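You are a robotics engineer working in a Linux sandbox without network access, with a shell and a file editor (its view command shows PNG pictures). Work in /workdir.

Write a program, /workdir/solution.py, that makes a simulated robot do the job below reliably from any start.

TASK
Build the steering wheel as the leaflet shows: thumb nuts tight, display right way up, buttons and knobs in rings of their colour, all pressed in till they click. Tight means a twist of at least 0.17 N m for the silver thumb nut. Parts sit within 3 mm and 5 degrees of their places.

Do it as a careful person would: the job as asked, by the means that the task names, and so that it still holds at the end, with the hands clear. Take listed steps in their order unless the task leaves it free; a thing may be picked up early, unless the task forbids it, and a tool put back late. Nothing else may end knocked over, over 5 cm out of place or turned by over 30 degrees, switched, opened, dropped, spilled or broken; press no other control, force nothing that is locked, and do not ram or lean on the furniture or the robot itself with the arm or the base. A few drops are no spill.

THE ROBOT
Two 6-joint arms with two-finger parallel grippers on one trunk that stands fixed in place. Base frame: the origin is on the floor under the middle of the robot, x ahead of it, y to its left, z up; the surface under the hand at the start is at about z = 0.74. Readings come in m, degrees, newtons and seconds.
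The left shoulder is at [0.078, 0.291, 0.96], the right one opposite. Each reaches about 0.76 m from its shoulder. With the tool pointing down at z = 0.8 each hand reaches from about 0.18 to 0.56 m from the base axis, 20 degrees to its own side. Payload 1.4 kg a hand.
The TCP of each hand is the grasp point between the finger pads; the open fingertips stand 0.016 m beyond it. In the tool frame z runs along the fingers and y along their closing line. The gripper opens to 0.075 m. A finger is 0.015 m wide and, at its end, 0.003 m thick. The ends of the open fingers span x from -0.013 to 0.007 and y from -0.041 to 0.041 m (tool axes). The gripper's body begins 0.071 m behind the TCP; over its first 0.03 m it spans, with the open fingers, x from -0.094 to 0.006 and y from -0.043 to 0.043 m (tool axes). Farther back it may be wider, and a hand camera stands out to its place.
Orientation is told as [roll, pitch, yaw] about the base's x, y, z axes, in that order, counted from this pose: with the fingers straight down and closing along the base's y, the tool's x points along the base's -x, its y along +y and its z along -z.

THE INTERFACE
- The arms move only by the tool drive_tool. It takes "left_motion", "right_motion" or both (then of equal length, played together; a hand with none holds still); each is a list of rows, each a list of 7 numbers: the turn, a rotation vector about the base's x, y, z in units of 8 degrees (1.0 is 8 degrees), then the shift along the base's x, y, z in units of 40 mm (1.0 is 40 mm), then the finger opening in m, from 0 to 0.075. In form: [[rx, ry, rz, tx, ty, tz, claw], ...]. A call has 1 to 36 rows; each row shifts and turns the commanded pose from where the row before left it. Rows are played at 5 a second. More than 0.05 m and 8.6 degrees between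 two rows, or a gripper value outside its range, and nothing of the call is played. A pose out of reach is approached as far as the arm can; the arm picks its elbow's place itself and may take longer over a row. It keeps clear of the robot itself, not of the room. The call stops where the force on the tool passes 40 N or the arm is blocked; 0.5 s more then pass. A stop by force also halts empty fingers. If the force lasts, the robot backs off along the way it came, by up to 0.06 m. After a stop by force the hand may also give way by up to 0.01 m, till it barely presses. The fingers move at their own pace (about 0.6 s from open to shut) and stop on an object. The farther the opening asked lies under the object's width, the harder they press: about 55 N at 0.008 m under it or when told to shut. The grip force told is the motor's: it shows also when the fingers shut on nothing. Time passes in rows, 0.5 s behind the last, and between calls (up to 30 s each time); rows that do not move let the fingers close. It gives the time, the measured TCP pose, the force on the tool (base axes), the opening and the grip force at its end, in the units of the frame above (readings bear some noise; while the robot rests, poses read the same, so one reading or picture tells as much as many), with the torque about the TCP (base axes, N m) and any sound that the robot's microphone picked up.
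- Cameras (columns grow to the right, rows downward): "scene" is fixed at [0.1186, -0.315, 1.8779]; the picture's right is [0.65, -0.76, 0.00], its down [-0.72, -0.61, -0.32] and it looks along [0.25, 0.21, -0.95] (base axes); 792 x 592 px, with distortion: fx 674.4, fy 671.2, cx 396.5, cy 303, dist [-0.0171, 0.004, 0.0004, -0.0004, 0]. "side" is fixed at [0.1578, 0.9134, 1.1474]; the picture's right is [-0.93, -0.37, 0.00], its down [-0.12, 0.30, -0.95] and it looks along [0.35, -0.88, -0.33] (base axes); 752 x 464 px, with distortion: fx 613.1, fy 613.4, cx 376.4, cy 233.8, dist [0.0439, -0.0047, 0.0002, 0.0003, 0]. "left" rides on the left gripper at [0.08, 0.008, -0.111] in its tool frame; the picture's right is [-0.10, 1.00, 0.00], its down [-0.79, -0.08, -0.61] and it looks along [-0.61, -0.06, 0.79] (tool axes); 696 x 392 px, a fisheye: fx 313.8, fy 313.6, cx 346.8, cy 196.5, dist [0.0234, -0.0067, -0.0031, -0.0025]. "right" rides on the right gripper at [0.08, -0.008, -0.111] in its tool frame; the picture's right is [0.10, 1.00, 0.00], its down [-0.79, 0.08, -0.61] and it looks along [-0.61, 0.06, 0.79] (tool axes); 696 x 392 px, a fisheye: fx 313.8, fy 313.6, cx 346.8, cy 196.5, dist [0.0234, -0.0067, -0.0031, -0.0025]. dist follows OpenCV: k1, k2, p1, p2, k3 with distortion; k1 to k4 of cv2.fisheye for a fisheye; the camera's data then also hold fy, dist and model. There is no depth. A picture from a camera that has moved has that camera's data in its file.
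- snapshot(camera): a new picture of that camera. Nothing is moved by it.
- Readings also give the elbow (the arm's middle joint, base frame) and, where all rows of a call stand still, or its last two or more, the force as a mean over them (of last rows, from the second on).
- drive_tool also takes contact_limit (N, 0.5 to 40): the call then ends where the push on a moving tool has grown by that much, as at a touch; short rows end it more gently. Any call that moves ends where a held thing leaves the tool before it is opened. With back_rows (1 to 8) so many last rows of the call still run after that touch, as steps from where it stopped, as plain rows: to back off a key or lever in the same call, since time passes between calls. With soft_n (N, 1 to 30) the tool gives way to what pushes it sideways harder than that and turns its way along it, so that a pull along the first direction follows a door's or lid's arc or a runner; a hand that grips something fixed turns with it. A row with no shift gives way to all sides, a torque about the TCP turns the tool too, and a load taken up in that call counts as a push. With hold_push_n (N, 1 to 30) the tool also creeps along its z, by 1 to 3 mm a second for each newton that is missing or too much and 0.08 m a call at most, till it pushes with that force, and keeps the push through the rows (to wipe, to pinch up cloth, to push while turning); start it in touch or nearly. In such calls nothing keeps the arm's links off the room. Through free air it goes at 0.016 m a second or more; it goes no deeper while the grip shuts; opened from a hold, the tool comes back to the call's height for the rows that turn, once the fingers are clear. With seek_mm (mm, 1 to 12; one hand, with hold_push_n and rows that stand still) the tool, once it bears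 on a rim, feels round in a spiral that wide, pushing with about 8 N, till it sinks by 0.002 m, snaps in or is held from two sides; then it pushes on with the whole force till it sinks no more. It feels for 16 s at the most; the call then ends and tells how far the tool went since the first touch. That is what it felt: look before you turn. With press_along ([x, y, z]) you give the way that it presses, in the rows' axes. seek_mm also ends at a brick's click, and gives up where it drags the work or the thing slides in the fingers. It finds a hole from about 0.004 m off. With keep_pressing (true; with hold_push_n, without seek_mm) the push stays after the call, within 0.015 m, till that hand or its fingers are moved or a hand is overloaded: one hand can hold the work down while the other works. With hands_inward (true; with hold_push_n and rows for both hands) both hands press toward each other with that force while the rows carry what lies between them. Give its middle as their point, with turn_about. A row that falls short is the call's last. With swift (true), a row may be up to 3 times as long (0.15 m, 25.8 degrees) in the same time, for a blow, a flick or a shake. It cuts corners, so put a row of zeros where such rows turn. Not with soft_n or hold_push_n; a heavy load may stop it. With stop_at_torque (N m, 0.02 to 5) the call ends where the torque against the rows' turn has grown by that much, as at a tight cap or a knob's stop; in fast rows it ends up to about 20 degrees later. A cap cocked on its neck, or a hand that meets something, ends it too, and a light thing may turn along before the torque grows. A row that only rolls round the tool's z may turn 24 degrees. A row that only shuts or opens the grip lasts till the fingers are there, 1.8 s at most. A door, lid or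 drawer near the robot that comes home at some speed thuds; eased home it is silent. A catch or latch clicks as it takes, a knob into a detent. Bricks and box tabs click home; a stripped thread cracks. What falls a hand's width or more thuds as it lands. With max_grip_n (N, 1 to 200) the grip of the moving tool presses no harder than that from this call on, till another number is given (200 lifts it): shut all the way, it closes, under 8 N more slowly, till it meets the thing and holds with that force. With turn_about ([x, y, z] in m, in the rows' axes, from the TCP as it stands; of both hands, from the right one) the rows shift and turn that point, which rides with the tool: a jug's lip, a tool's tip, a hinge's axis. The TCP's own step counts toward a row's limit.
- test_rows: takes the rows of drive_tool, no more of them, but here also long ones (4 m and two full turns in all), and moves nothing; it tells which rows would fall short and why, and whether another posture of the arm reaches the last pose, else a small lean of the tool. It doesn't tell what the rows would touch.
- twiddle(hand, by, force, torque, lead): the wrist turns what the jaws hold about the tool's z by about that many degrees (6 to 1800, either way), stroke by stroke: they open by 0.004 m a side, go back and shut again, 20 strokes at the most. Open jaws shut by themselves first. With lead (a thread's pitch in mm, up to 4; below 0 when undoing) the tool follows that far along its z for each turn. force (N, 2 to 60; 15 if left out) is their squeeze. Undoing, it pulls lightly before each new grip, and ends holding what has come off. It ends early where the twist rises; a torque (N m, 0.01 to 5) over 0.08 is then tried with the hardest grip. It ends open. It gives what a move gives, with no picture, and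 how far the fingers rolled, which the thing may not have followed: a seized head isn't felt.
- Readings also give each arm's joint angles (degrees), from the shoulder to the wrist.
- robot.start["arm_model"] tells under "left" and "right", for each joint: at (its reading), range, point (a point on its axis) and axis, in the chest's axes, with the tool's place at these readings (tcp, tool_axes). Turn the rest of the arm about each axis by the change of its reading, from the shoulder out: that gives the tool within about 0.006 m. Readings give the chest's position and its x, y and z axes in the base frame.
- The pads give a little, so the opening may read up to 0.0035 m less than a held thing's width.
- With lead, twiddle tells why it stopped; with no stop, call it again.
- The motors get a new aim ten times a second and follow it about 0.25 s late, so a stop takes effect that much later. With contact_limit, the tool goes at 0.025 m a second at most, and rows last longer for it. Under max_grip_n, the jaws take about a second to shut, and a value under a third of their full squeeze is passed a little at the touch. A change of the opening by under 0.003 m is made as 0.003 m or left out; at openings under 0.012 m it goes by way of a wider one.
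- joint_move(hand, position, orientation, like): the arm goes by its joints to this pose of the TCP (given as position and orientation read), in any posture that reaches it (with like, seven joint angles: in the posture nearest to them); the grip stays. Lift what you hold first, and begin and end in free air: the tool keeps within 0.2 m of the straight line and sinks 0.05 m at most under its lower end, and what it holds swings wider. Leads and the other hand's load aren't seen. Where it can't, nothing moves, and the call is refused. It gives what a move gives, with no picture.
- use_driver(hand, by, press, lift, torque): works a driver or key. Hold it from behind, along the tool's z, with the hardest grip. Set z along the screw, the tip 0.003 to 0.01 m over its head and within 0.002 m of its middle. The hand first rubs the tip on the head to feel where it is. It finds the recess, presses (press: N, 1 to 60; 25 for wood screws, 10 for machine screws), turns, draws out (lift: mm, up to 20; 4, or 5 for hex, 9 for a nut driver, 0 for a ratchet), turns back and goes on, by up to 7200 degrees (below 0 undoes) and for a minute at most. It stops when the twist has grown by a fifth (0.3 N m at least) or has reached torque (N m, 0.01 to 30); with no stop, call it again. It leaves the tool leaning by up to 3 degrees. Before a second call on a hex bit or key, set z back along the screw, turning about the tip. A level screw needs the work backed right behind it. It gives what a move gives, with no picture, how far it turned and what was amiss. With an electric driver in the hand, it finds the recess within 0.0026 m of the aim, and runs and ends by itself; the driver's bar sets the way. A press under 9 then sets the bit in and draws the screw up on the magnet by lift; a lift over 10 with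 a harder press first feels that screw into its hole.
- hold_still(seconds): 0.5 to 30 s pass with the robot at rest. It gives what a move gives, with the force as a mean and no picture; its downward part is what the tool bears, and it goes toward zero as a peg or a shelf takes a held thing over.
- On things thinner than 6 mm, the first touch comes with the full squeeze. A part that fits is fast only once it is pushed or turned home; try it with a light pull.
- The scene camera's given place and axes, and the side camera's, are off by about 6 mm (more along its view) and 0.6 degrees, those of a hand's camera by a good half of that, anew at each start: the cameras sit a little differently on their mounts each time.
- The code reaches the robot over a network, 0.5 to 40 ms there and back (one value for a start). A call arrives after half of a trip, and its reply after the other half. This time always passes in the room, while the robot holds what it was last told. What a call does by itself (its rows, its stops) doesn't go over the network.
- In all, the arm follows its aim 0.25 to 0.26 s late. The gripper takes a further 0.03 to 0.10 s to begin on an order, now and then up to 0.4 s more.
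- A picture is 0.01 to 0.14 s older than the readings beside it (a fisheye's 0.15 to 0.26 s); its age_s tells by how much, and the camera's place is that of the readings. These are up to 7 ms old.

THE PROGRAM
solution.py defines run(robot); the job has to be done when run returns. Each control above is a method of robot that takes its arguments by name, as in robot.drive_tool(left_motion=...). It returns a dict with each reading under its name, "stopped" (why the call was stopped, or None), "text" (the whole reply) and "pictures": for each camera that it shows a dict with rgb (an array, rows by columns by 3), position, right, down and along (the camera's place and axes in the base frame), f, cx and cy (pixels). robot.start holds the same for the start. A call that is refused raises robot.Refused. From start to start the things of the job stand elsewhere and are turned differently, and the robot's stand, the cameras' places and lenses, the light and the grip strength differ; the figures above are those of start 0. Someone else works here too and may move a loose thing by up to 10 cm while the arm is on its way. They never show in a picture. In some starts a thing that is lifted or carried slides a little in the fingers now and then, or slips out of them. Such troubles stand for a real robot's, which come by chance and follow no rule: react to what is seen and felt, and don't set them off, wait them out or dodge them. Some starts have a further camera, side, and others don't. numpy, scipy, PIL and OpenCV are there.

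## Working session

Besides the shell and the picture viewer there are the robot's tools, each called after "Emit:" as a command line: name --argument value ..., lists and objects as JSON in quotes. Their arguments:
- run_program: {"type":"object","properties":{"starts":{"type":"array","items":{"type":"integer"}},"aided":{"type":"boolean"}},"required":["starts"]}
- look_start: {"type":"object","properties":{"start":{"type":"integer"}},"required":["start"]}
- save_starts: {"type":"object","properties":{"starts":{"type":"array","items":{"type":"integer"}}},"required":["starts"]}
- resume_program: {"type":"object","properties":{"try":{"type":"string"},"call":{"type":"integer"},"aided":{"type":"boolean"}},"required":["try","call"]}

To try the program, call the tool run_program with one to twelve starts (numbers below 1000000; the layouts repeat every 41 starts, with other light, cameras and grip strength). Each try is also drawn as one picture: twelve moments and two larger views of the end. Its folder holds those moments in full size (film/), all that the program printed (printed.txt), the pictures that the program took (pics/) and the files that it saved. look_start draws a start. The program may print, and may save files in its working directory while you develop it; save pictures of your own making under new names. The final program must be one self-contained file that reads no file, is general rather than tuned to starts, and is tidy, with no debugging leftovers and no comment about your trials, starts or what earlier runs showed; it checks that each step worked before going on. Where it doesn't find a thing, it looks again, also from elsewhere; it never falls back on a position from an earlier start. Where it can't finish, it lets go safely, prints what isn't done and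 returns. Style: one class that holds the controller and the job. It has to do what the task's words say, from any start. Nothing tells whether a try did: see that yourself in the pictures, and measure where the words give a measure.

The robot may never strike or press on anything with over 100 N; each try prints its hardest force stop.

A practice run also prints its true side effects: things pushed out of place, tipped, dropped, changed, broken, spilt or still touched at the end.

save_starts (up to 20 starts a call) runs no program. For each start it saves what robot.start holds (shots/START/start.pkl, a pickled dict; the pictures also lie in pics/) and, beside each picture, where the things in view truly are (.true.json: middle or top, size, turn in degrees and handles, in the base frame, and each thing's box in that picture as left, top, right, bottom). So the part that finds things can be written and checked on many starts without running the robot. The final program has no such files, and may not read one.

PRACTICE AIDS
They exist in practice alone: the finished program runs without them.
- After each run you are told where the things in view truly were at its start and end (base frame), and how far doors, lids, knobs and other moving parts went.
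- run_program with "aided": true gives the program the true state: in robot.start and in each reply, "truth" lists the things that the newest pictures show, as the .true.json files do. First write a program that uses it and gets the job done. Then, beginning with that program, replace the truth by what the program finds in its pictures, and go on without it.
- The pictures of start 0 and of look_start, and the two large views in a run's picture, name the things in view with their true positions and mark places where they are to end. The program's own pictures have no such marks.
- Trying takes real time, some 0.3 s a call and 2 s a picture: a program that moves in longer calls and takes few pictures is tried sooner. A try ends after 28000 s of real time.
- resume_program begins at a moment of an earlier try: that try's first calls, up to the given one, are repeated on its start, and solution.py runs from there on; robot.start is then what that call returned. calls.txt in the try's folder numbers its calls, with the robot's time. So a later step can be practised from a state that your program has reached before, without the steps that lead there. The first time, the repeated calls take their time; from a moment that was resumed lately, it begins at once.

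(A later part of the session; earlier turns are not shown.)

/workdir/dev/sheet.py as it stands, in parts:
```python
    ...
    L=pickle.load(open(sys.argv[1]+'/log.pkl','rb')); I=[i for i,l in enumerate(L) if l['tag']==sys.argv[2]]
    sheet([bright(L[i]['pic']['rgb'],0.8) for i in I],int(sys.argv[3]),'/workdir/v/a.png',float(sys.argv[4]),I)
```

```bash
cd /workdir; grep -B1 BEYOND /tmp/smoke/log.txt | cut -c1-120 | head -24; grep "TROUBLE\|====" /tmp/smoke/log.txt | sed -n '30,60p'
```

```text
[612]     d r n17 t283 {'swift': True, 'stop_at_torque': 0.3} F [0 0 0] tz 0.0 w18.0 g24  
[612] BEYOND [ 17.6  35.1   2.7  53.1  -1.7 120.2]
[612] BEYOND [ 18.4  33.8   4.9  52.7  -1.4 134.8]
[612] BEYOND [ 19.5  32.8   6.6  52.3  -1.  149.7]
[612] BEYOND [ 20.7  32.1   7.7  52.1  -0.5 164.8]
[612] BEYOND [  22.1   31.9    8.    52.1   -0.  -180. ]
[612] BEYOND [  23.4   32.1    7.7   52.1    0.5 -164.8]
[612] BEYOND [  24.7   32.8    6.6   52.3    1.  -149.7]
[612] BEYOND [  25.7   33.8    4.9   52.7    1.4 -134.8]
[612] BEYOND [  26.5   35.1    2.7   53.1    1.7 -120.2]
--
[622]     d r n17 t322 {'swift': True, 'stop_at_torque': 0.3} F [0 0 0] tz 0.0 w18.0 g24  
[622] BEYOND [ 17.6  35.1   2.7  53.1  -1.7 120.2]
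[622] BEYOND [ 18.4  33.8   4.9  52.7  -1.4 134.8]
[622] BEYOND [ 19.5  32.8   6.6  52.3  -1.  149.7]
[622] BEYOND [ 20.7  32.1   7.7  52.1  -0.5 164.8]
[622] BEYOND [ 22.1  31.9   8.   52.1  -0.  180. ]
[622] BEYOND [  23.4   32.1    7.7   52.1    0.5 -164.8]
[622] BEYOND [  24.7   32.8    6.6   52.3    1.  -149.7]
[622] BEYOND [  25.7   33.8    4.9   52.7    1.4 -134.8]
[622] BEYOND [  26.5   35.1    2.7   53.1    1.7 -120.2]
--
[714]     d r n17 t560 {'swift': True, 'stop_at_torque': 0.3} F [0 0 0] tz 0.0 w18.0 g24  
[714] BEYOND [ 22.9  31.    9.5  50.5  -1.7 119.9]
[760] ==== white button  t714
[778] ==== blue button  t761
[778] TROUBLE in plan no hand can bring the blue button to its place
[780] TROUBLE in plan no hand can bring the blue button to its place
[781] ==== yellow button  t774
[795] ==== yellow button  t811
[812] ==== orange button  t852
[830] ==== red button  t898
[847] ==== green button  t932
[847] TROUBLE in plan no hand can bring the green button to its place
[849] TROUBLE in plan no hand can bring the green button to its place
[850] ==== blue button  t943
[850] TROUBLE in plan no hand can bring the blue button to its place
[852] TROUBLE in plan no hand can bring the blue button to its place
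[853] ==== green button  t955
[853] TROUBLE in plan no hand can bring the green button to its place
[855] TROUBLE in plan no hand can bring the green button to its place
[856] ==== blue button  t966
[856] TROUBLE in plan no hand can bring the blue button to its place
[858] TROUBLE in plan no hand can bring the blue button to its place
[859] ==== green button  t978
[859] TROUBLE in plan no hand can bring the green button to its place
[861] TROUBLE in plan no hand can bring the green button to its place
[862] ==== blue button  t990
[862] TROUBLE in plan no hand can bring the blue button to its place
[864] TROUBLE in plan no hand can bring the blue button to its place
[865] ==== green button  t1001
[865] TROUBLE in plan no hand can bring the green button to its place
[867] TROUBLE in plan no hand can bring the green button to its place
[868] ==== purple knob  t1013
[885] ==== gold knob  t1048
```

Emit:
run_program --starts '[0,12,20,27]' --aided true

```text
start 0: the program ran to its end; ended at 1884 s after 882 calls; force stops 1, the hardest at 40 N; side effects: none; picture: runs/018_start0/film.png
truly, at the start (base frame, m): shift paddle bar middle [0.327, 0.292, 0.764], turned -74.0 degrees; wheel spacer middle [0.337, -0.379, 0.747], turned -5.0 degrees; steering wheel plate middle [0.522, 0.268, 0.764], turned -104.0 degrees; clamp plate middle [0.229, -0.356, 0.744], turned -53.0 degrees; silver thumb nut middle [0.353, 0.045, 0.746], turned 146.0 degrees; silver thumb nut middle [0.361, -0.024, 0.746], turned -61.0 degrees; silver thumb nut middle [0.375, -0.159, 0.746], turned -78.0 degrees; red push button middle [0.213, -0.041, 0.749], turned 163.0 degrees; yellow push button middle [0.338, 0.093, 0.749], turned -95.0 degrees; white push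 button middle [0.343, -0.082, 0.749], turned -3.0 degrees; green push button middle [0.252, -0.003, 0.749], turned 5.0 degrees; orange push button middle [0.35, -0.272, 0.749], turned 16.0 degrees; blue push button middle [0.288, -0.021, 0.758], turned -90.0 degrees; purple rotary knob middle [0.46, -0.385, 0.755], turned -90.0 degrees; gold rotary knob middle [0.536, -0.503, 0.751], turned -2.0 degrees; dash display middle [0.527, -0.415, 0.756], turned -90.0 degrees
truly, at the end (base frame, m): shift paddle bar middle [0.487, -0.046, 0.782], turned -90.0 degrees; wheel spacer middle [0.479, -0.045, 0.791], turned -90.0 degrees; steering wheel plate middle [0.498, -0.045, 0.8], turned -89.0 degrees; clamp plate middle [0.48, -0.045, 0.806], turned -90.0 degrees; silver thumb nut middle [0.497, -0.072, 0.816], turned 30.0 degrees; silver thumb nut middle [0.461, -0.045, 0.816], turned -86.0 degrees; silver thumb nut middle [0.497, -0.018, 0.816], turned -64.0 degrees; red push button middle [0.213, -0.041, 0.749], turned 163.0 degrees; yellow push button middle [0.286, 0.156, 0.749], turned -130.0 degrees; white push button middle [0.289, 0.372, 0.749], turned -68.0 degrees; green push button middle [0.361, -0.299, 0.749], turned 91.0 degrees; orange push button middle [0.56, -0.109, 0.803], turned 161.0 degrees; blue push button middle [0.524, -0.107, 0.803], turned -126.0 degrees; purple rotary knob middle [0.46, -0.385, 0.755], turned -90.0 degrees; gold rotary knob middle [0.536, -0.503, 0.751], turned -2.0 degrees; dash display middle [0.527, -0.415, 0.756], turned -90.0 degrees
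Trying again: the white button is held askew.
Trying again: the fingers met something beside the yellow button.
Trying again: the arm was stopped on its way.
Trying again: the fingers met something beside the green button.
Trying again: the fingers met something beside the white button.
Trying again: the yellow button does not go in.
Trying again: the red button is not where it was.
Trying again: the fingers met something beside the green button.
Trying again: the fingers met something beside the white button.
Trying again: the fingers met something beside the yellow button.
Trying again: the red button is not where it was.
Trying again: the fingers met something beside the green button.
Trying again: the fingers met something beside the white button.
Trying again: the fingers met something beside the yellow button.
Trying again: the red button does not show under the fingers.
Stopped: the green button could not be fitted.
Not done: white button, yellow button, red button, green button, purple knob, gold knob, display, left grip, right grip.

start 12: the program ran to its end; ended at 2541 s after 1189 calls; force stops 12, the hardest at 50 N; side effects: none; picture: runs/018_start12/film.png
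truly, at the start (base frame, m): shift paddle bar middle [0.291, 0.257, 0.764], turned -67.0 degrees; wheel spacer middle [0.369, -0.177, 0.747], turned 165.0 degrees; steering wheel plate middle [0.532, 0.217, 0.764], turned -101.0 degrees; clamp plate middle [0.284, -0.357, 0.744], turned -101.0 degrees; silver thumb nut middle [0.342, 0.057, 0.746], turned -109.0 degrees; silver thumb nut middle [0.341, -0.006, 0.746], turned -109.0 degrees; silver thumb nut middle [0.379, -0.109, 0.746], turned -115.0 degrees; red push button middle [0.236, -0.117, 0.749], turned -98.0 degrees; yellow push button middle [0.235, 0.084, 0.749], turned 64.0 degrees; white push button middle [0.243, -0.217, 0.749], turned -1.0 degrees; green push button middle [0.288, 0.027, 0.758], turned -90.0 degrees; orange push button middle [0.344, -0.261, 0.749], turned 28.0 degrees; blue push button middle [0.232, -0.048, 0.749], turned 143.0 degrees; purple rotary knob middle [0.282, -0.278, 0.751], turned 170.0 degrees; gold rotary knob middle [0.631, -0.496, 0.751], turned 76.0 degrees; dash display middle [0.503, -0.421, 0.756], turned -95.0 degrees
truly, at the end (base frame, m): shift paddle bar middle [0.487, -0.045, 0.782], turned -90.0 degrees; wheel spacer middle [0.479, -0.046, 0.791], turned -90.0 degrees; steering wheel plate middle [0.498, -0.046, 0.8], turned -90.0 degrees; clamp plate middle [0.479, -0.045, 0.806], turned -90.0 degrees; silver thumb nut middle [0.461, -0.045, 0.816], turned -145.0 degrees; silver thumb nut middle [0.497, -0.018, 0.816], turned -144.0 degrees; silver thumb nut middle [0.497, -0.072, 0.816], turned -115.0 degrees; red push button middle [0.549, 0.052, 0.803], turned -172.0 degrees; yellow push button middle [0.559, 0.019, 0.803], turned 102.0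 degrees; white push button middle [0.397, 0.3, 0.749], turned 90.0 degrees; green push button middle [0.549, -0.144, 0.803], turned -156.0 degrees; orange push button middle [0.559, -0.111, 0.803], turned 150.0 degrees; blue push button middle [0.352, -0.006, 0.749], turned 28.0 degrees; purple rotary knob middle [0.451, 0.008, 0.805], turned -141.0 degrees; gold rotary knob middle [0.451, -0.1, 0.805], turned 141.0 degrees; dash display middle [0.549, -0.046, 0.807], turned -90.0 degrees
Trying again: the white button does not go in.
Trying again: the fingers met something beside the blue button.
Trying again: the fingers met something beside the yellow button.
Trying again: the white button does not go in.
Trying again: the fingers met something beside the blue button.
Trying again: the fingers met something beside the yellow button.
Trying again: the fingers met something beside the white button.
Trying again: the fingers met something beside the blue button.
Trying again: the fingers met something beside the white button.
Trying again: the fingers met something beside the blue button.
GIVE UP white button
GIVE UP blue button
Trying again: the display did not stay at its seat.
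Trying again: the display does not show under the fingers.
Trying again: the display does not show under the fingers.
Trying again: the display does not show under the fingers.
GIVE UP display
Trying again: the left grip does not go in.
Trying again: the right grip did not stay at its seat.
Trying again: the left grip does not go in.
Trying again: the right grip does not show under the fingers.
Trying again: the left grip does not go in.
Trying again: the right grip does not show under the fingers.
Trying again: the left grip does not go in.
Trying again: the right grip does not show under the fingers.
GIVE UP left grip
GIVE UP right grip
The steering wheel is built.

start 20: the program ran to its end; ended at 334 s after 195 calls; force stops 0; side effects: none; picture: runs/018_start20/film.png
truly, at the start (base frame, m): shift paddle bar middle [0.218, 0.159, 0.764], turned -83.0 degrees; wheel spacer middle [0.568, -0.472, 0.747], turned -73.0 degrees; steering wheel plate middle [0.486, 0.082, 0.764], turned -98.0 degrees; clamp plate middle [0.512, -0.151, 0.744], turned -153.0 degrees; silver thumb nut middle [0.317, -0.07, 0.746], turned 111.0 degrees; silver thumb nut middle [0.329, -0.276, 0.746], turned -52.0 degrees; silver thumb nut middle [0.294, -0.152, 0.746], turned 143.0 degrees; red push button middle [0.238, -0.169, 0.758], turned -90.0 degrees; yellow push button middle [0.239, 0.021, 0.749], turned 178.0 degrees; white push button middle [0.295, -0.204, 0.749], turned -134.0 degrees; green push button middle [0.183, -0.067, 0.749], turned 132.0 degrees; orange push button middle [0.201, -0.344, 0.749], turned -142.0 degrees; blue push button middle [0.238, -0.121, 0.758], turned -90.0 degrees; purple rotary knob middle [0.275, -0.599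, 0.751], turned -63.0 degrees; gold rotary knob middle [0.345, -0.641, 0.751], turned 76.0 degrees; dash display middle [0.477, -0.515, 0.756], turned -90.0 degrees
truly, at the end (base frame, m): shift paddle bar middle [0.437, -0.145, 0.782], turned -90.0 degrees; wheel spacer middle [0.429, -0.146, 0.791], turned -90.0 degrees; steering wheel plate middle [0.447, -0.145, 0.8], turned -90.0 degrees; clamp plate middle [0.512, -0.151, 0.744], turned -153.0 degrees; silver thumb nut middle [0.317, -0.07, 0.746], turned 111.0 degrees; silver thumb nut middle [0.329, -0.276, 0.746], turned -52.0 degrees; silver thumb nut middle [0.294, -0.152, 0.746], turned 143.0 degrees; red push button middle [0.238, -0.169, 0.758], turned -90.0 degrees; yellow push button middle [0.239, 0.021, 0.749], turned 178.0 degrees; white push button middle [0.295, -0.204, 0.749], turned -134.0 degrees; green push button middle [0.183, -0.067, 0.749], turned 132.0 degrees; orange push button middle [0.201, -0.344, 0.749], turned -142.0 degrees; blue push button middle [0.238, -0.121, 0.758], turned -90.0 degrees; purple rotary knob middle [0.275, -0.599, 0.751], turned -63.0 degrees; gold rotary knob middle [0.345, -0.641, 0.751], turned 76.0 degrees; dash display middle [0.477, -0.515, 0.756], turned -90.0 degrees
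Trying again: the clamp plate is not where it was.
Trying again: the clamp plate is nowhere to be seen.
Trying again: the clamp plate is nowhere to be seen.
Trying again: the clamp plate is nowhere to be seen.
Stopped: gave up on clamp plate.
Not done: clamp plate, thumb nut 1, thumb nut 2, thumb nut 3, white button, blue button, yellow button, orange button, red button, green button, purple knob, gold knob, display, left grip, right grip.

start 27: the program ran to its end; ended at 1819 s after 916 calls; force stops 4, the hardest at 55 N; side effects: none; picture: runs/018_start27/film.png
truly, at the start (base frame, m): shift paddle bar middle [0.329, 0.406, 0.764], turned -95.0 degrees; wheel spacer middle [0.364, -0.148, 0.747], turned -92.0 degrees; steering wheel plate middle [0.529, 0.337, 0.764], turned -86.0 degrees; clamp plate middle [0.301, -0.326, 0.744], turned 27.0 degrees; silver thumb nut middle [0.355, 0.176, 0.746], turned -60.0 degrees; silver thumb nut middle [0.382, 0.056, 0.746], turned 95.0 degrees; silver thumb nut middle [0.387, -0.015, 0.746], turned -96.0 degrees; red push button middle [0.328, 0.006, 0.749], turned -155.0 degrees; yellow push button middle [0.236, 0.154, 0.749], turned -15.0 degrees; white push button middle [0.288, -0.017, 0.758], turned -90.0 degrees; green push button middle [0.288, 0.127, 0.758], turned -90.0 degrees; orange push button middle [0.384, -0.226, 0.749], turned -81.0 degrees; blue push button middle [0.226, 0.015, 0.749], turned 3.0 degrees; purple rotary knob middle [0.459, -0.268, 0.755], turned -86.0 degrees; gold rotary knob middle [0.538, -0.475, 0.751], turned 1.0 degrees; dash display middle [0.743, -0.262, 0.752], turned 118.0 degrees
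truly, at the end (base frame, m): shift paddle bar middle [0.487, 0.054, 0.782], turned -90.0 degrees; wheel spacer middle [0.479, 0.054, 0.791], turned -90.0 degrees; steering wheel plate middle [0.498, 0.054, 0.8], turned -90.0 degrees; clamp plate middle [0.479, 0.054, 0.806], turned -90.0 degrees; silver thumb nut middle [0.497, 0.028, 0.816], turned -57.0 degrees; silver thumb nut middle [0.461, 0.055, 0.816], turned -110.0 degrees; silver thumb nut middle [0.497, 0.082, 0.816], turned -123.0 degrees; red push button middle [0.548, 0.153, 0.803], turned -22.0 degrees; yellow push button middle [0.558, 0.12, 0.803], turned 172.0 degrees; white push button middle [0.522, 0.117, 0.803], turned -48.0 degrees; green push button middle [0.55, -0.043, 0.803], turned -111.0 degrees; orange push button middle [0.559, -0.01, 0.804], turned -132.0 degrees; blue push button middle [0.229, -0.057, 0.749], turned -170.0 degrees; purple rotary knob middle [0.45, 0.108, 0.805], turned -48.0 degrees; gold rotary knob middle [0.432, -0.003, 0.812], turned 47.0 degrees; dash display middle [0.743, -0.262, 0.752], turned 118.0 degrees
Trying again: the blue button is not where it was.
Trying again: the fingers met something beside the orange button.
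Trying again: the fingers met something beside the red button.
Trying again: the blue button does not show under the fingers.
Trying again: the fingers met something beside the red button.
Trying again: the blue button is not where it was.
Trying again: the fingers met something beside the red button.
Trying again: the blue button does not show under the fingers.
GIVE UP blue button
Trying again: no hand can bring the display to its place.
Trying again: no hand can bring the display to its place.
Trying again: no hand can bring the display to its place.
Trying again: no hand can bring the display to its place.
GIVE UP display
Trying again: the left grip did not stay at its seat.
Trying again: the right grip did not stay at its seat.
Trying again: the left grip is not where it was.
Trying again: the right grip is not where it was.
Trying again: the left grip is not where it was.
Trying again: the right grip is not where it was.
Trying again: the left grip is not where it was.
Trying again: the right grip is not where it was.
GIVE UP left grip
GIVE UP right grip
The steering wheel is built.
```

```bash
cd /workdir; cat > dev/L <<'E'
#!/bin/bash
# L run start from to [width]: lines of a log
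awk -v a=$3 -v b=$4 '{n=substr($1,2,length($1)-2)+0} n>=a && n<=b' /workdir/runs/*$1_start$2/log.txt | sed 's/  */ /g; s/\[ /[/g; s/ \]/]/g; s/np.float64//g; s/array//g' | cut -c1-${5:-190}
E
chmod +x dev/L; grep "====\|TROUBLE" runs/018_start0/log.txt | head -24 | cut -c1-100; dev/L 018 0 0 36 | grep -v " d [lr] "
```

```text
[3] ==== paddle bar  t8
[41] ==== spacer  t87
[82] ==== wheel plate  t172
[133] ==== clamp plate  t272
[162] ==== thumb nut 1  t333
[231] ==== thumb nut 2  t512
[304] ==== thumb nut 3  t724
[384] ==== white button  t923
[403] ==== white button  t953
[417] TROUBLE in insert the white button is held askew
[424] ==== blue button  t996
[454] ==== yellow button  t1059
[465] TROUBLE in pick the fingers met something beside the yellow button
[466] ==== orange button  t1086
[486] ==== orange button  t1124
[522] ==== red button  t1181
[524] TROUBLE in travel the arm was stopped on its way
[525] ==== green button  t1194
[544] ==== green button  t1226
[555] TROUBLE in pick the fingers met something beside the green button
[556] ==== white button  t1255
[576] ==== white button  t1293
[586] TROUBLE in pick the fingers met something beside the white button
[587] ==== yellow button  t1312
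[0] search ['jig', 'rack', 'tray', 'leaflet']
[3] spot s rack 0.85 p0.89 e0.90 r0 [279 -32 740 90 0] 
[3] spot s tray 0.80 p0.93 e0.71 r0 [486 -345 740 -91 0] 
[3] spot s jig 0.74 p0.78 e0.91 r0 [478 -33 740 -90 0] 
[3] spot s leaflet 0.50 p0.60 e0.67 r0 [660 -86 743 -93 60] 
[3] spot s clamp plate 0.97 p0.97 e1.00 r0 [226 -340 740 -53 0] | true [229 -356 744] y-53 t0 bel-true [-9.3 11.1 0.] y-53 t0
[3] spot s spacer 0.91 p0.91 e1.02 r0 [328 -361 740 -5 0] | true [337 -379 747] y-5 t0 bel-true [-9.7 10.2 0.] y-5 t0
[3] spot s paddle bar 0.80 p0.97 e0.64 r0 [321 309 762 -74 0] | true [327 292 764] y-74 t0 bel-true [-6.8 16.6 0.] y-74 t0
[3] spot s wheel plate 0.59 p0.63 e0.90 r0 [506 286 762 -104 0] | true [522 268 764] y-104 t0 bel-true [-4.9 15.2 0.] y-104 t0
[3] spot s blue button 1.10 p1.10 e1.02 r-1 [280 -8 758 83 0] | true [288 -21 758] y-90 t0 bel-true [-8. 13. 0.5] y83 t0
[3] spot s purple knob 1.01 p1.01 e1.02 r-1 [451 -375 752 -91 0] | true [460 -385 755] y-90 t0 bel-true [-8.9 9.8 -0.] y-91 t0
[3] spot s display 0.99 p0.99 e1.00 r-1 [518 -406 752 -90 0] | true [527 -415 756] y-90 t0 bel-true [-9.1 9.5 -0.] y-90 t0
[3] spot s thumb nut 1 0.91 p0.91 e1.02 r0 [345 58 740 -20 0] | true [353 45 746] y146 t0 bel-true [-7.7 13.3 0.3] y-20 t0
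[3] spot s thumb nut 2 0.90 p0.90 e1.02 r0 [367 -148 740 -25 0] | true [375 -159 746] y-78 t0 bel-true [-8. 11.5 0.3] y-25 t0
[3] spot s thumb nut 3 0.88 p0.88 e1.02 r0 [353 -11 740 38 0] | true [361 -24 746] y-61 t0 bel-true [-7.8 13.3 0.3] y38 t0
[3] spot s orange button 0.84 p0.84 e0.99 r1 [341 -261 749 -171 73] | true [350 -272 749] y16 t90 bel-true [-9.7 10.7 -0.3] y-171 t73
[3] spot s green button 0.82 p0.83 e0.96 r0 [245 11 749 -6 90] | true [252 -3 749] y5 t90 bel-true [-7.8 13.7 -0.] y-6 t90
[3] spot s yellow button 0.81 p0.84 e0.93 r1 [331 107 749 90 73] | true [338 93 749] y-95 t90 bel-true [-7.3 14.9 -0.3] y90 t73
[3] spot s gold knob 0.81 p0.83 e0.95 r0 [527 -493 748 20 0] | true [536 -503 751] y-2 t0 bel-true [-9.1 9.5 -0.] y20 t0
[3] spot s white button 0.78 p0.79 e0.98 r0 [337 -70 749 -33 90] | true [343 -82 749] y-3 t90 bel-true [-6.5 11.9 -0.] y-33 t90
[3] spot s left grip 0.77 p0.91 e0.69 r0 [640 -388 748 -50 0] 
[3] spot s right grip 0.76 p0.87 e0.76 r0 [589 -133 748 82 0] 
[3] spot s red button 0.75 p0.81 e0.84 r1 [203 -28 749 -3 73] | true [213 -41 749] y163 t73 bel-true [-9.2 13. -0.3] y-3 t73
[3] search -> ['missing']
[3] ==== paddle bar t8
[3] plan -> left cost 0.27 tool [321 400 774 16 12 0] rel pitch 12 w20.0 seat
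[5] see l left fingers ok 0.69/0.69 n326 [-2. -0.9 0.9 -0.3 0. -0.1] sd [3.2 3. 4. 0.3 0.3 0.3] 
[5] see l jig ok 0.94 n243 [4.6 -15.1 -0.6 -0. 0.3 -1.7] sd [23. 23.4 22.1 2.8 3. 2.9] 
[7] see l left fingers ok 0.63/0.63 n327 [-0.1 -0. 0.1 -0. -0.1 -0.] sd [0.3 0.3 0.5 0.1 0.2 0.2] 
[7] see l jig ok 0.96 n338 [2.8 -0. 0.9 0.1 0. 0.3] sd [4. 4.6 4.4 0.6 0.6 0.6] 
[9] see l left fingers ok 0.61/0.61 n327 [-0. 0. 0. -0. -0. 0.] sd [0.2 0.2 0.4 0.1 0.1 0.2] 
[9] see l jig ok 0.98 n298 [0.4 0. 0.1 0.1 0.2 -0.1] sd [3.3 3.8 3.5 0.5 0.5 0.5] 
[11] see l left fingers ok 0.64/0.64 n327 [0. 0.1 0. -0. -0. -0.] sd [0.2 0.2 0.3 0.1 0.1 0.2] 
[11] see l jig ok 0.91 n313 [1.2 1.4 1.4 0. -0.4 -0.3] sd [4.7 4.8 5.1 0.6 0.7 0.6] 
[13] see l left fingers ok 0.68/0.68 n327 [0. -0. -0. -0. 0. -0.] sd [0.2 0.2 0.3 0.1 0.1 0.2] 
[13] see l jig ok 0.80/0.80 n263 [-0.9 1.8 -0.3 -0.1 0.2 -0.2] sd [4.3 4.1 4.3 0.5 0.6 0.6] 
[15] see l left fingers ok 0.64/0.64 n327 [-0. -0. 0. 0. 0. 0.] sd [0.1 0.2 0.2 0.1 0.1 0.2] 
[15] see l jig ok 0.77/0.77 n287 [0.1 -0.2 -0.1 -0.1 0.1 -0.2] sd [3.4 3.2 3.3 0.4 0.5 0.4] 
[17] spot l paddle bar 0.88 p0.92 e0.90 r0 [320 292 762 -74 0] | true [327 292 764] y-74 t0 bel-true [-7.1 -0.1 -0.1] y-74 t0
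[19] see l paddle bar ok 0.87 n203 [0.5 0.4 -4.2 0.6 0.4 -0.7] sd [4.8 3.5 2.8 0.5 0.7 0.7] | true [327 292 764] y-74 t0 bel-true [-4. -1.3 -0.1] y-74 t0
[19] plan -> left cost 0.26 tool [324 382 773 16 12 0] rel pitch 12 w20.0 seat
[21] see l paddle bar ok 0.87 n322 [-1. 0.5 -1. 0.2 0.2 0.5] sd [4. 2.8 2. 0.5 0.7 0.6] | true [327 292 764] y-74 t0 bel-true [-4.1 -1.5 -0.2] y-74 t0
[23] see l paddle bar ok 0.85/0.85 n359 [-0. -0.2 0.3 0. 0. -0.1] sd [2. 1.3 1.1 0.3 0.4 0.3] | true [327 292 764] y-74 t0 bel-true [-3.8 -1.5 -0.1] y-74 t0
[28] see l paddle bar ok 0.81/0.82 n375 [-1.2 -0.9 0.3 -0.2 0.4 -0.2] sd [1.5 1.5 1.5 2.1 2.9 2.] | true [328 293 796] y-74 t1 bel-true [-4.3 -2.6 -0.] y-74 t0
[30] see l paddle bar ok 0.72/0.74 n376 [-0.1 -0.1 0.6 -0.2 0.1 0.1] sd [0.3 0.3 0.4 0.2 0.5 0.2] | true [464 -31 825] y-90 t7 bel-true [-0.4 0.4 2.6] y-90 t8
[30] see l jig ok 0.83/0.83 n227 [2.5 -3. 2.2 -0.2 -0.4 0.2] sd [4.5 4.1 4.4 0.5 0.7 0.6] 
[30] look_at_work -> (([-23.3, 15.5, 43.5]), 'tilt 8.1')
[32] see l paddle bar ok 0.75/0.79 n372 [0.1 -0.1 0.7 -0.4 0.4 0.1] sd [0.3 0.2 0.3 0.2 0.4 0.2] | true [485 -42 837] y-90 t1 bel-true [-1.3 0.6 1.] y-90 t1
[32] see l jig ok 0.78/0.79 n114 [-0.7 -1.4 2. -0.1 -0.1 -0.1] sd [2.7 2.4 2.8 0.3 0.5 0.4] 
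[32] look_at_work -> (([-1.5, 3.4, 54.]), 'tilt 1.5')
[34] see l paddle bar ok 0.79/0.80 n372 [0.1 -0. 0.3 -0.1 0.1 0.] sd [0.3 0.2 0.3 0.2 0.4 0.2] | true [488 -46 837] y-90 t0 bel-true [-0.8 2.4 -1.] y-90 t0
[34] see l jig ok 0.80/0.81 n127 [-1.1 0.7 -1.2 0.1 0.2 -0.] sd [1.9 1.6 1.9 0.2 0.3 0.3] 
[34] look_at_work -> (([2.2, -0.5, 55.1]), 'tilt 0.1')
```

```bash
cd /workdir; dev/L 018 0 384 466 200 | grep -v "d [lr] n[0-9]* t[0-9]* F .* w7[45]" | sed 's/sd \[[^]]*\]//'
```

```text
[384] see r wheel plate ok 0.97 n411 [-0.1 0.6 1.9 0.1 -0.1 0.2]  | true [498 -45 800] y-89 t0 bel-true [-2.3 -0.6 -0.6] y-89 t0
[384] seen_at_seat -> (([-0.5, 0.3, 1.3, -0. , -0. , 0.]), '| true [461 -45 816] y-86 t0 bel-true [-2.2 -1. -0.1] y-89 t0')
[384] ==== white button t923
[384] plan -> right cost 1.44 tool [336 -82 758 -3 1 2] rel pitch 86 w18.0 place [238 108 749 -100 90]
[386] see r rack ok 0.96 n232 [1.9 2.6 -0.6 0.4 -0.3 0.1]  
[386] see r wheel plate ok 0.88 n209 [-0.1 0.5 -0.5 0. 0. 0.1]  | true [498 -45 800] y-89 t0 bel-true [-2.3 -0.5 -0.6] y-89 t0
[386] spot r white button 0.79 p0.79 e0.99 r0 [341 -82 749 160 90] | true [343 -82 749] y-3 t90 bel-true [-2.3 0.3 -0.] y160 t90
[388] see r rack ok 1.00 n375 [-0.5 0.3 0.6 0. -0.1 -0.1]  
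[388] see r wheel plate NO -0.00/-0.00 n6 [0. -0. -0.3 -0. 0. -0.]  | true [498 -45 800] y-89 t0 bel-true [-2.4 -0.5 -0.6] y-89 t0
[388] see r white button ok 0.87 n105 [-0.1 -0. -0.1 2.7 1.5 1.7]  | true [343 -82 749] y-3 t90 bel-true [-2.5 0.3 0.] y120 t88
[388] plan -> right cost 1.45 tool [336 -82 758 -3 2 3] rel pitch 86 w18.0 place [238 108 749 -100 90]
[389] d r n4 t934 F [-1.9 -0.9 0.5] tz -0.03 w31.1 g0 
[390] see r white button ok 0.88 n124 [-1.3 0.3 -0.8 -0.6 0.8 -0.3]  | true [343 -82 749] y-3 t90 bel-true [-2.5 0.3 0.] y136 t88
[391] d r n7 t936 F [-0.2 -0.1 0.7] tz 0.02 w31.1 g0 
[392] see r white button ok 0.82/0.83 n135 [0.8 -0.4 -0.5 0.8 0.1 -0.]  | true [343 -82 749] y-3 t90 bel-true [-2.5 0.3 -0.] y128 t88
[393] d r n6 t938 F [-0.8 -0.6 1.6] tz -0.02 w31.1 g0 
[394] d r n6 t940 {'contact_limit': 8} F [0.1 0.1 0.8] tz 0.01 w31.1 g0 
[395] d r n1 t941 F [1.4 0.5 3.4] tz -0.01 w17.1 g55 
[396] d r n6 t943 F [-0.3 0.7 -1.2] tz -0.03 w17.1 g55 
[397] see r white button ok 0.86 n99 [0.1 0.2 0.2 0. 0.2 -0.9]  | true [344 -81 780] y-117 t90 bel-true [-2.7 0.6 0.5] y123 t88
[397] lay_down 
[398] d r n17 t947 F [0.5 0. 0.] tz -0.02 w17.1 g55 
[399] see r white button ok 0.99 n99 [0.1 0. -0.1 -0.1 -0.2 0.4]  | true [235 104 779] y-157 t91 bel-true [0.2 4.6 3.4] y-147 t89
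[400] d r n7 t949 F [-0.3 -1.1 0.9] tz 0.03 w17.1 g55 
[401] d r n11 t951 {'contact_limit': 3} F [-0.4 -1.7 0.] tz 0.01 w17.1 g56 row 8: TOUCH 
[401] release 
[402] d r n1 t952 F [-0.4 -0.8 0.1] tz 0.02 w28.0 g0 
[403] d r n6 t953 F [0.3 1.1 -1.] tz 0.0 w28.0 g0 
[403] ==== white button t953
[403] plan -> left cost 0.38 tool [236 95 757 -100 -24 0] rel pitch 66 w18.0 seat
[404] d r n29 t960 F [1.1 -0.8 0.3] tz -0.01 w28.0 g0 
[406] see l rack ok 1.01 n197 [-0.6 -1.4 -1.6 -0.1 0.2 0.1]  
[406] spot l white button 0.57 p0.75 e0.52 r1 [235 106 749 -90 73] | true [233 104 749] y171 t90 bel-true [1.8 1.9 -0.3] y-90 t73
[408] see l rack ok 0.91 n79 [1.1 0.3 -0.4 -0.2 0. -0.]  
[408] see l white button ok 0.65/0.66 n120 [-2.5 0.6 0.3 4. 6.9 -8.4]  | true [233 104 749] y171 t90 bel-true [0.1 2. -0.2] y-126 t76
[408] plan -> left cost 0.38 tool [233 95 760 -99 -10 -7] rel pitch 66 w18.0 seat
[409] d l n7 t972 F [-0.9 1.3 1.1] tz 0.0 w31.1 g0 
[410] see l white button ok 0.69/0.76 n140 [-3.2 1.7 -0.2 -6.2 5.3 -0.9]  | true [233 104 749] y171 t90 bel-true [0.1 2. -0.] y-127 t70
[411] d l n8 t974 F [-1.3 0.4 1.1] tz -0.01 w31.1 g0 
[412] see l white button ok 0.72/0.75 n144 [-0.6 0.9 -1.7 1.8 11.6 -2.3]  | true [233 104 749] y171 t90 bel-true [0.1 2.1 -0.1] y-147 t70
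[413] d l n16 t978 F [-0.9 0.3 0.2] tz 0.03 w31.1 g0 
[414] d l n6 t980 {'contact_limit': 8} F [-0.1 0.6 7.] tz 0.0 w31.1 g0 
[415] d l n1 t981 F [-0.5 0.1 5.] tz 0.03 w16.8 g55 
[416] d l n6 t982 F [0.3 0.4 -0.3] tz 0.03 w16.8 g55 
[417] see l white button ok WIDE 0.83/0.95 n113 [-1.1 -1.8 -1. 17.6 -4.1 -5.5]  | true [233 105 779] y166 t89 bel-true [-3.5 0.5 -0.7] y175 t88
[417] TROUBLE in insert the white button is held askew
[417] recover 
[418] d l n6 t985 F [0.5 -0.4 -1.7] tz -0.01 w16.8 g55 
[418] lay_down 
[419] d l n16 t988 F [0.1 -0.7 0.1] tz -0.04 w16.8 g55 
[420] see l white button ok 1.01 n113 [-0.2 0. 0.2 0.4 0.4 -0.4]  | true [426 155 785] y-122 t74 bel-true [0.5 0.5 -2.7] y-23 t74
[421] d l n7 t990 F [0.2 -0.1 1.2] tz -0.06 w16.8 g55 
[422] d l n11 t994 {'contact_limit': 3} F [-0.7 -0.1 1.9] tz -0.02 w16.8 g55 row 11: TOUCH 
[422] release 
[423] d l n1 t994 F [0.4 -0.3 0.2] tz 0.03 w27.7 g0 
[424] d l n6 t996 F [-0.9 0.2 -1.2] tz -0.02 w27.7 g0 
[424] ==== blue button t996
[424] plan -> right cost 0.01 tool [284 -21 777 53 12 0] rel pitch 12 w18.0 seat
[425] d l n20 t1001 F [1.2 1.5 0.5] tz -0.01 w27.7 g0 
[427] see r rack ok 0.99 n206 [0.1 2.7 0.3 0.5 0.3 0.2]  
[427] spot r blue button 1.07 p1.07 e1.02 r-1 [286 -20 757 96 0] | true [288 -21 758] y-90 t0 bel-true [-2.2 1.3 -0.] y96 t0
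[429] see r rack ok 1.01 n319 [1.1 2.1 0.8 0.4 -0.1 -0.]  
[429] see r blue button ok 1.02 n73 [-0.1 0. -0.1 -0. 0. -0.4]  | true [288 -21 758] y-90 t0 bel-true [-2.2 1.3 -0.1] y95 t0
[429] see r green button ok 0.86 n108 [0.4 -0.2 -0. -0.5 -0.1 1.7]  | true [252 -3 749] y5 t90 bel-true [-1.8 1.9 -0.] y-79 t90
[429] plan -> right cost 0.01 tool [285 -21 776 50 12 0] rel pitch 12 w18.0 seat
[430] d r n11 t1015 F [-0.6 1.3 1.5] tz 0.0 w30.8 g0 
[431] see r blue button ok 1.02 n85 [1.8 0.6 0.9 0.2 -0.2 -0.4]  | true [288 -21 758] y-90 t0 bel-true [-2.2 1.4 -0.1] y95 t0
[432] d r n6 t1017 F [-0.1 0.9 1.6] tz -0.01 w30.8 g0 
[433] see r blue button ok 1.02 n104 [-0.7 -0.6 -0.6 -0.1 0.1 0.]  | true [288 -21 758] y-90 t0 bel-true [-2.3 1.4 -0.1] y95 t0
[434] d r n6 t1019 F [-0.3 -0.7 1.3] tz -0.05 w30.8 g0 
[435] d r n6 t1020 {'contact_limit': 8} F [-0.2 0.7 0.7] tz -0.01 w30.8 g0 
[436] d r n1 t1021 F [-0.9 -1.3 2.7] tz 0.0 w16.8 g55 
[437] d r n6 t1023 F [-1.3 0.4 -0.5] tz -0.01 w16.8 g55 
[438] see r blue button ok 0.99 n93 [-0.3 -0.1 0.1 0.9 -0.6 -0.]  | true [289 -21 789] y-90 t0 bel-true [-1.9 2.6 -0.] y95 t1
[439] d r n13 t1026 F [0. 1.3 0.6] tz 0.03 w16.8 g55 
[440] see r blue button ok 0.86 n93 [-0.4 -0.1 0.4 -0.4 0.1 0.2]  | true [522 -106 860] y-124 t1 bel-true [-1.9 -1.7 -2.3] y62 t1
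[440] see r wheel plate ok 0.95 n439 [1.9 -0.6 -0.8 -0.2 -0.3 -0.1]  | true [498 -45 800] y-89 t0 bel-true [-2.1 -0.7 -0.6] y-89 t0
[440] look_at_work -> (([-2.9, 0.3, 56.3]), 'tilt 1.0')
[441] d r n8 t1028 F [-0.9 -0.6 0.5] tz 0.03 w16.8 g55 
[442] see r blue button ok 0.63/0.67 n100 [-0.4 -0.1 0.5 -0.5 0.6 0.2]  | true [525 -105 836] y-125 t1 bel-true [-3.8 -0.9 -0.9] y61 t1
[442] see r wheel plate ok 0.97 n464 [-1.3 -0.2 0.3 -0.1 0.2 0.]  | true [498 -45 800] y-89 t0 bel-true [-2.1 -0.7 -0.6] y-89 t0
[442] look_at_work -> (([0.9, 1.7, 33.1]), 'tilt 1.0')
[443] d r n5 t1030 F [2.6 1.4 -0.5] tz 0.01 w16.8 g55 
[444] see r blue button ok 0.66/0.74 n100 [-0. 0.3 -0.2 0.6 0.8 -0.2]  | true [521 -108 817] y-126 t1 bel-true [-3. 0.1 0.1] y60 t2
[444] see r wheel plate ok 0.96 n478 [-0.4 -0.4 0.6 -0.1 -0.2 0.]  | true [498 -45 800] y-89 t0 bel-true [-2.2 -0.7 -0.6] y-89 t0
[444] look_at_work -> (([-3.2, -0.2, 14.6]), 'tilt 1.9')
[445] d r n7 t1033 F [1.4 0.4 -0.6] tz 0.01 w16.8 g55 
[446] d r n9 t1034 {'contact_limit': 4} F [-1.7 -0.6 -0.9] tz 0.02 w16.8 g55 row 5: TOUCH 
[447] see r blue button ok WIDE 0.64/0.74 n58 [-0.2 -0.1 0.1 0.4 0.4 0.2]  | true [524 -107 812] y-126 t0 bel-true [-2. 0.3 -1.1] y60 t1
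[447] see r wheel plate ok 0.97 n500 [-0.1 0.8 1. 0.2 0.1 0.]  | true [498 -45 800] y-89 t0 bel-true [-2.2 -0.7 -0.6] y-89 t0
[447] look_at_work -> (([0.6, 0. , 8.3]), 'tilt 0.8')
[447] height_over_seat -> 8.3
[448] d r n2 t1052 {'hold_push_n': 8, 'seek_mm': 4} F [-0.1 0.1 8.2] tz 0.05 w16.8 g55 {'went since the first tou': [0.0004, -0.0004, 0.0001]}
[449] see r blue button ok 0.64/0.67 n32 [-0.1 -0.1 0. 0. -0.1 -0.]  | true [524 -107 804] y-126 t1 bel-true [-2.6 -0.4 -3.6] y60 t1
[449] see r wheel plate ok 0.94 n486 [-0.5 0.2 -1.8 -0. 0.2 -0.2]  | true [498 -45 800] y-89 t0 bel-true [-2.2 -0.7 -0.6] y-89 t0
[449] look_at_work -> (([0.6, -0.1, 0.5]), 'tilt 1.4')
[449] height_over_seat -> 0.5
[450] d r n6 t1054 {'hold_push_n': 20} F [-1.3 -0.3 17.2] tz -0.03 w16.8 g55 {'heard': 'snap'}
[451] d r n6 t1056 {'hold_push_n': 2} F [-1.7 -0.3 6.5] tz -0.06 w16.8 g55 
[451] release 
[452] d r n1 t1057 F [-0.1 0.8 5.2] tz 0.0 w27.7 g0 
[453] d r n6 t1059 F [-0.2 0.5 -1.] tz -0.01 w28.0 g0 
[454] see r wheel plate ok 0.90 n489 [-0.1 -0.8 0.8 -0.1 0.1 -0.1]  | true [498 -45 800] y-89 t0 bel-true [-2.2 -0.7 -0.6] y-89 t0
[454] seen_at_seat -> (([-0. , 0. , 0.1, -0. , 0.2, 0.]), '| true [524 -107 803] y-126 t0 bel-true [-2.6 -0.5 -1.2] y-89 t0')
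[454] ==== yellow button t1059
[454] plan -> left cost 0.82 tool [339 108 756 82 -27 1] rel pitch 66 w18.0 seat
[455] d r n23 t1064 F [0.4 -1.4 1.3] tz -0.01 w28.0 g0 
[457] see l rack ok 0.99 n300 [-0.2 -1.3 -1.3 -0.1 -0.2 -0.3]  
[457] spot l yellow button 0.84 p0.86 e0.95 r0 [335 93 749 -91 90] | true [338 93 749] y-95 t90 bel-true [-3.2 1. -0.] y-91 t90
[459] see l rack ok 0.86 n138 [-0.5 0.4 0.2 -0.3 -0. -0.4]  
[459] see l yellow button ok 0.98 n105 [0.6 0.2 -0.2 0.9 -3.1 1.7]  | true [338 93 749] y-95 t90 bel-true [-2.7 1.1 -0.1] y17 t89
[459] plan -> left cost 0.48 tool [336 107 758 84 -23 -3] rel pitch 66 w18.0 seat
[460] d l n26 t1079 F [0.5 0.5 0.5] tz -0.03 w30.8 g0 
[461] see l yellow button ok 0.97 n128 [1. -3.2 -1.4 -0.9 -2.7 0.4]  | true [338 93 749] y-95 t90 bel-true [-2.5 0.7 -0.3] y3 t89
[462] d l n7 t1081 F [0.3 -1.1 0.6] tz -0.04 w30.8 g0 
[463] see l yellow button ok 0.96 n145 [-0.1 -1.2 -1.8 -0.5 -3.8 0.5]  | true [338 93 749] y-95 t90 bel-true [-2.5 0.6 -0.5] y-1 t89
[464] d l n7 t1083 F [0.6 -0.4 0.1] tz -0.03 w30.8 g0 
[465] d l n6 t1084 {'contact_limit': 8} F [-1.4 4.4 4.2] tz -0.05 w30.8 g0 row 4: TOUCH 
[465] TROUBLE in pick the fingers met something beside the yellow button
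[465] recover 
[466] d l n6 t1086 F [0.5 0.2 -1.8] tz -0.04 w30.8 g0 
[466] ==== orange button t1086
[466] plan -> right cost 1.46 tool [343 -274 758 9 -17 0] rel pitch 90 w18.0 place [238 36 749 -80 73]
```

```bash
cd /workdir; grep -h -B1 "met something" runs/018_*/log.txt | grep " d " | cut -c1-140; grep -h -B16 "met something" runs/018_*/log.txt | grep "plan ->" | cut -c1-100; cat > dev/M <<'E'
#!/usr/bin/env python
"""M run start n n n ... [crop=x0,y0,x1,y1] [cols=3] [w=464]: montage of overlay pictures into v/a.png"""
import sys,glob,cv2,numpy as np
a=[x for x in sys.argv[1:] if '=' not in x]; o=dict(x.split('=') for x in sys.argv[1:] if '=' in x)
ims=[];run,start=a[0],a[1]
for n in a[2:]:
    if ':' in n: start,n=n.split(':')
    d=glob.glob(f'/workdir/runs/*{run}_start{start}')[0]
    if 'raw' in o:
        im=cv2.imread(glob.glob(f'{d}/pics/{int(n):03d}_*.png')[0]); im=cv2.resize((255*(im/255.)**.75).astype(np.uint8),None,fx=2,fy=2,interpolation=cv2.INTER_CUBIC)
    else: im=cv2.imread(f'{d}/o{int(n):04d}.jpg')
    if 'crop' in o: x0,y0,x1,y1=[2*int(v) for v in o['crop'].split(',')]; im=im[y0:y1,x0:x1]
    w=int(o.get('w',464)); im=cv2.resize(im,(w,im.shape[0]*w//im.shape[1]),interpolation=cv2.INTER_AREA)
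    cv2.putText(im,f'{start}:{n}',(4,14),0,.5,(0,255,255)); ims.append(im)
c=min(int(o.get('cols',3)),len(ims)); h=max(i.shape[0] for i in ims); ims=[np.pad(i,((0,h-i.shape[0]),(0,0),(0,0))) for i in ims]
ims+=[0*ims[0]]*(-len(ims)%c)
cv2.imwrite('/workdir/v/a.png',np.vstack([np.hstack(ims[i:i+c]) for i in range(0,len(ims),c)]))
E
chmod +x dev/M; dev/M 018 0 406 408 410 412 417 420 461 463 447 crop=230,100,470,280 w=400
```

```text
[465]     d l n6 t1084 {'contact_limit': 8} F [-1.4  4.4  4.2] tz -0.05 w30.8 g0 row 4: TOUCH 
[555]     d r n6 t1253 {'contact_limit': 8} F [-1.7  1.9  2.9] tz 0.02 w30.5 g0 row 6: TOUCH 
[586]     d l n6 t1310 {'contact_limit': 8} F [ 1.3 -0.5  3.1] tz -0.03 w31.1 g0 row 6: TOUCH 
[660]     d r n6 t1486 {'contact_limit': 8} F [-0.8  2.4  2.6] tz 0.0 w30.8 g0 row 5: TOUCH 
[672]     d l n6 t1512 {'contact_limit': 8} F [0.7 1.2 2.8] tz -0.06 w31.1 g0 row 6: TOUCH 
[703]     d r n5 t1567 {'contact_limit': 8} F [-0.6 -5.1  5.6] tz 0.06 w31.4 g2  
[725]     d r n6 t1613 {'contact_limit': 8} F [-1.  -0.4  6.3] tz -0.02 w31.4 g0  
[737]     d l n6 t1640 {'contact_limit': 8} F [-1.4 -0.5  0. ] tz -0.01 w31.1 g0 row 5: TOUCH 
[748]     d l n6 t1659 {'contact_limit': 8} F [ 1.7 -1.4  3.4] tz -0.02 w31.1 g0 row 6: TOUCH 
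[474]     d r n6 t1037 {'contact_limit': 8} F [0.1 0.5 2.2] tz 0.05 w30.5 g0 row 5: TOUCH 
[488]     d l n19 t1063 {'contact_limit': 8} F [0.3 0.9 0.7] tz 0.04 w31.1 g0  {'left hand out of reach, ': "row 2 (row 2: the arm would mee
[658]     d l n6 t1381 {'contact_limit': 8} F [ 1.9 -0.6  2.4] tz 0.03 w30.9 g0 row 5: TOUCH 
[690]     d l n6 t1444 {'contact_limit': 8} F [ 0.4 -0.6  3. ] tz -0.01 w30.8 g0 row 6: TOUCH 
[701]     d l n6 t1466 {'contact_limit': 8} F [ 3.3 -0.5  3.8] tz -0.03 w30.6 g0 row 6: TOUCH 
[712]     d l n13 t1483 {'contact_limit': 8} F [0.6 0.4 1. ] tz 0.02 w30.6 g0  {'left hand out of reach, ': "row 2 (row 2: the arm would mee
[761]     d l n6 t1580 {'contact_limit': 8} F [ 2.8 -0.2  2.6] tz -0.02 w30.6 g0 row 5: TOUCH 
[792]     d r n6 t1642 {'contact_limit': 8} F [-0.9 -1.7  0.8] tz -0.01 w31.0 g0 row 6: TOUCH 
[482]     d r n6 t1026 {'contact_limit': 8} F [-0.6  0.4  2.6] tz 0.02 w31.2 g0 row 6: TOUCH 
[513]     d l n6 t1086 {'contact_limit': 8} F [-1.5 -0.8  1.3] tz -0.02 w30.5 g0 row 5: TOUCH 
[597]     d l n6 t1256 {'contact_limit': 8} F [ 1.4 -2.1  1.4] tz 0.04 w30.7 g0 row 5: TOUCH 
[636]     d l n6 t1326 {'contact_limit': 8} F [0.7 0.  2.8] tz -0.03 w30.7 g0 row 6: TOUCH 
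[454]   plan -> left cost 0.82 tool [339 108 756  82 -27   1] rel pitch 66 w18.0 seat
[459]   plan -> left cost 0.48 tool [336 107 758  84 -23  -3] rel pitch 66 w18.0 seat
[549]   plan -> right cost 0.55 tool [346 -25 757 126 -23   4] rel pitch 66 w18.0 seat
[576]   plan -> left cost 0.34 tool [300 377 757  20 -28   0] rel pitch 62 w18.0 seat
[580]   plan -> left cost 0.34 tool [303 377 757  22 -28   0] rel pitch 62 w18.0 seat
[650]   plan -> right cost 1.00 tool [346 -24 757 126 -26   6] rel pitch 62 w18.0 seat
[654]   plan -> right cost 0.89 tool [346 -25 758 125 -23   2] rel pitch 66 w18.0 seat
[661]   plan -> left cost 0.89 tool [299 377 758  22 -23  -5] rel pitch 66 w18.0 seat
[666]   plan -> left cost 0.74 tool [303 377 757  21 -28   0] rel pitch 62 w18.0 seat
[692]   plan -> right cost 0.66 tool [298 146 757 -40 -32   0] rel pitch 58 w18.0 seat
[697]   plan -> right cost 0.93 tool [296 150 756 -39 -34  -1] rel pitch 58 w18.0 seat
[715]   plan -> right cost 1.33 tool [346 -24 758 126 -26   4] rel pitch 62 w18.0 seat
[719]   plan -> right cost 1.25 tool [345 -24 758 128 -23   3] rel pitch 62 w18.0 seat
[726]   plan -> left cost 1.46 tool [299 377 757  22 -23  -7] rel pitch 66 w18.0 seat
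[731]   plan -> left cost 1.14 tool [303 377 757  21 -28   1] rel pitch 62 w18.0 seat
[738]   plan -> left cost 0.80 tool [294 151 757 -40 -25   2] rel pitch 66 w18.0 seat
[742]   plan -> left cost 0.90 tool [295 150 757 -40 -26  -3] rel pitch 66 w18.0 seat
[463]   plan -> right cost 0.33 tool [246 -43 761  34  -7   0] rel pitch 66 w18.0 seat
[468]   plan -> right cost 0.74 tool [248 -44 759  34 -12  14] rel pitch 66 w18.0 seat
[482]   plan -> left cost 1.56 tool [ 243   78  757 -116  -10    3] rel pitch 82 w18.0 place [262 18
[648]   plan -> left cost 0.91 tool [247 -43 758  33 -17  10] rel pitch 66 w18.0 seat
[652]   plan -> left cost 1.53 tool [243 -44 758  35 -10  -3] rel pitch 78 w18.0 place [286 132 749 
[679]   plan -> left cost 0.95 tool [ 351   72  757 -120  -24    0] rel pitch 66 w18.0 seat
[684]   plan -> left cost 0.95 tool [ 356   67  758 -120  -24    0] rel pitch 66 w18.0 seat
[691]   plan -> left cost 0.36 tool [417 301 760   0  -7   0] rel pitch 66 w18.0 seat
[695]   plan -> left cost 0.76 tool [422 300 758  -1 -20   0] rel pitch 70 w18.0 seat
[702]   plan -> left cost 1.68 tool [ 242  -44  757 -145    5    3] rel pitch 86 w18.0 place [358 -1
[706]   plan -> left cost 1.51 tool [ 242  -44  758 -145    7    1] rel pitch 82 w18.0 place [358 -1
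[751]   plan -> left cost 1.05 tool [421 301 758  -1 -19  -6] rel pitch 70 w18.0 seat
[755]   plan -> left cost 1.11 tool [423 301 758  -1 -19  -1] rel pitch 70 w18.0 seat
[786]   plan -> right cost 0.79 tool [354   2 758 119 -21   2] rel pitch 66 w18.0 seat
[471]   plan -> right cost 0.43 tool [ 395 -213  757   92  -24    0] rel pitch 66 w18.0 seat
[476]   plan -> right cost 0.42 tool [ 393 -212  757   99  -28    2] rel pitch 62 w18.0 seat
[507]   plan -> left cost 1.35 tool [ 345  146  757 -119  -19    1] rel pitch 74 w18.0 seat
[591]   plan -> left cost 1.39 tool [ 346  147  757 -118  -23   -2] rel pitch 70 w18.0 seat
[626]   plan -> left cost 1.17 tool [395 252 758   0 -20   0] rel pitch 70 w18.0 seat
[630]   plan -> left cost 1.23 tool [398 250 757  -1 -21   0] rel pitch 70 w18.0 seat
```

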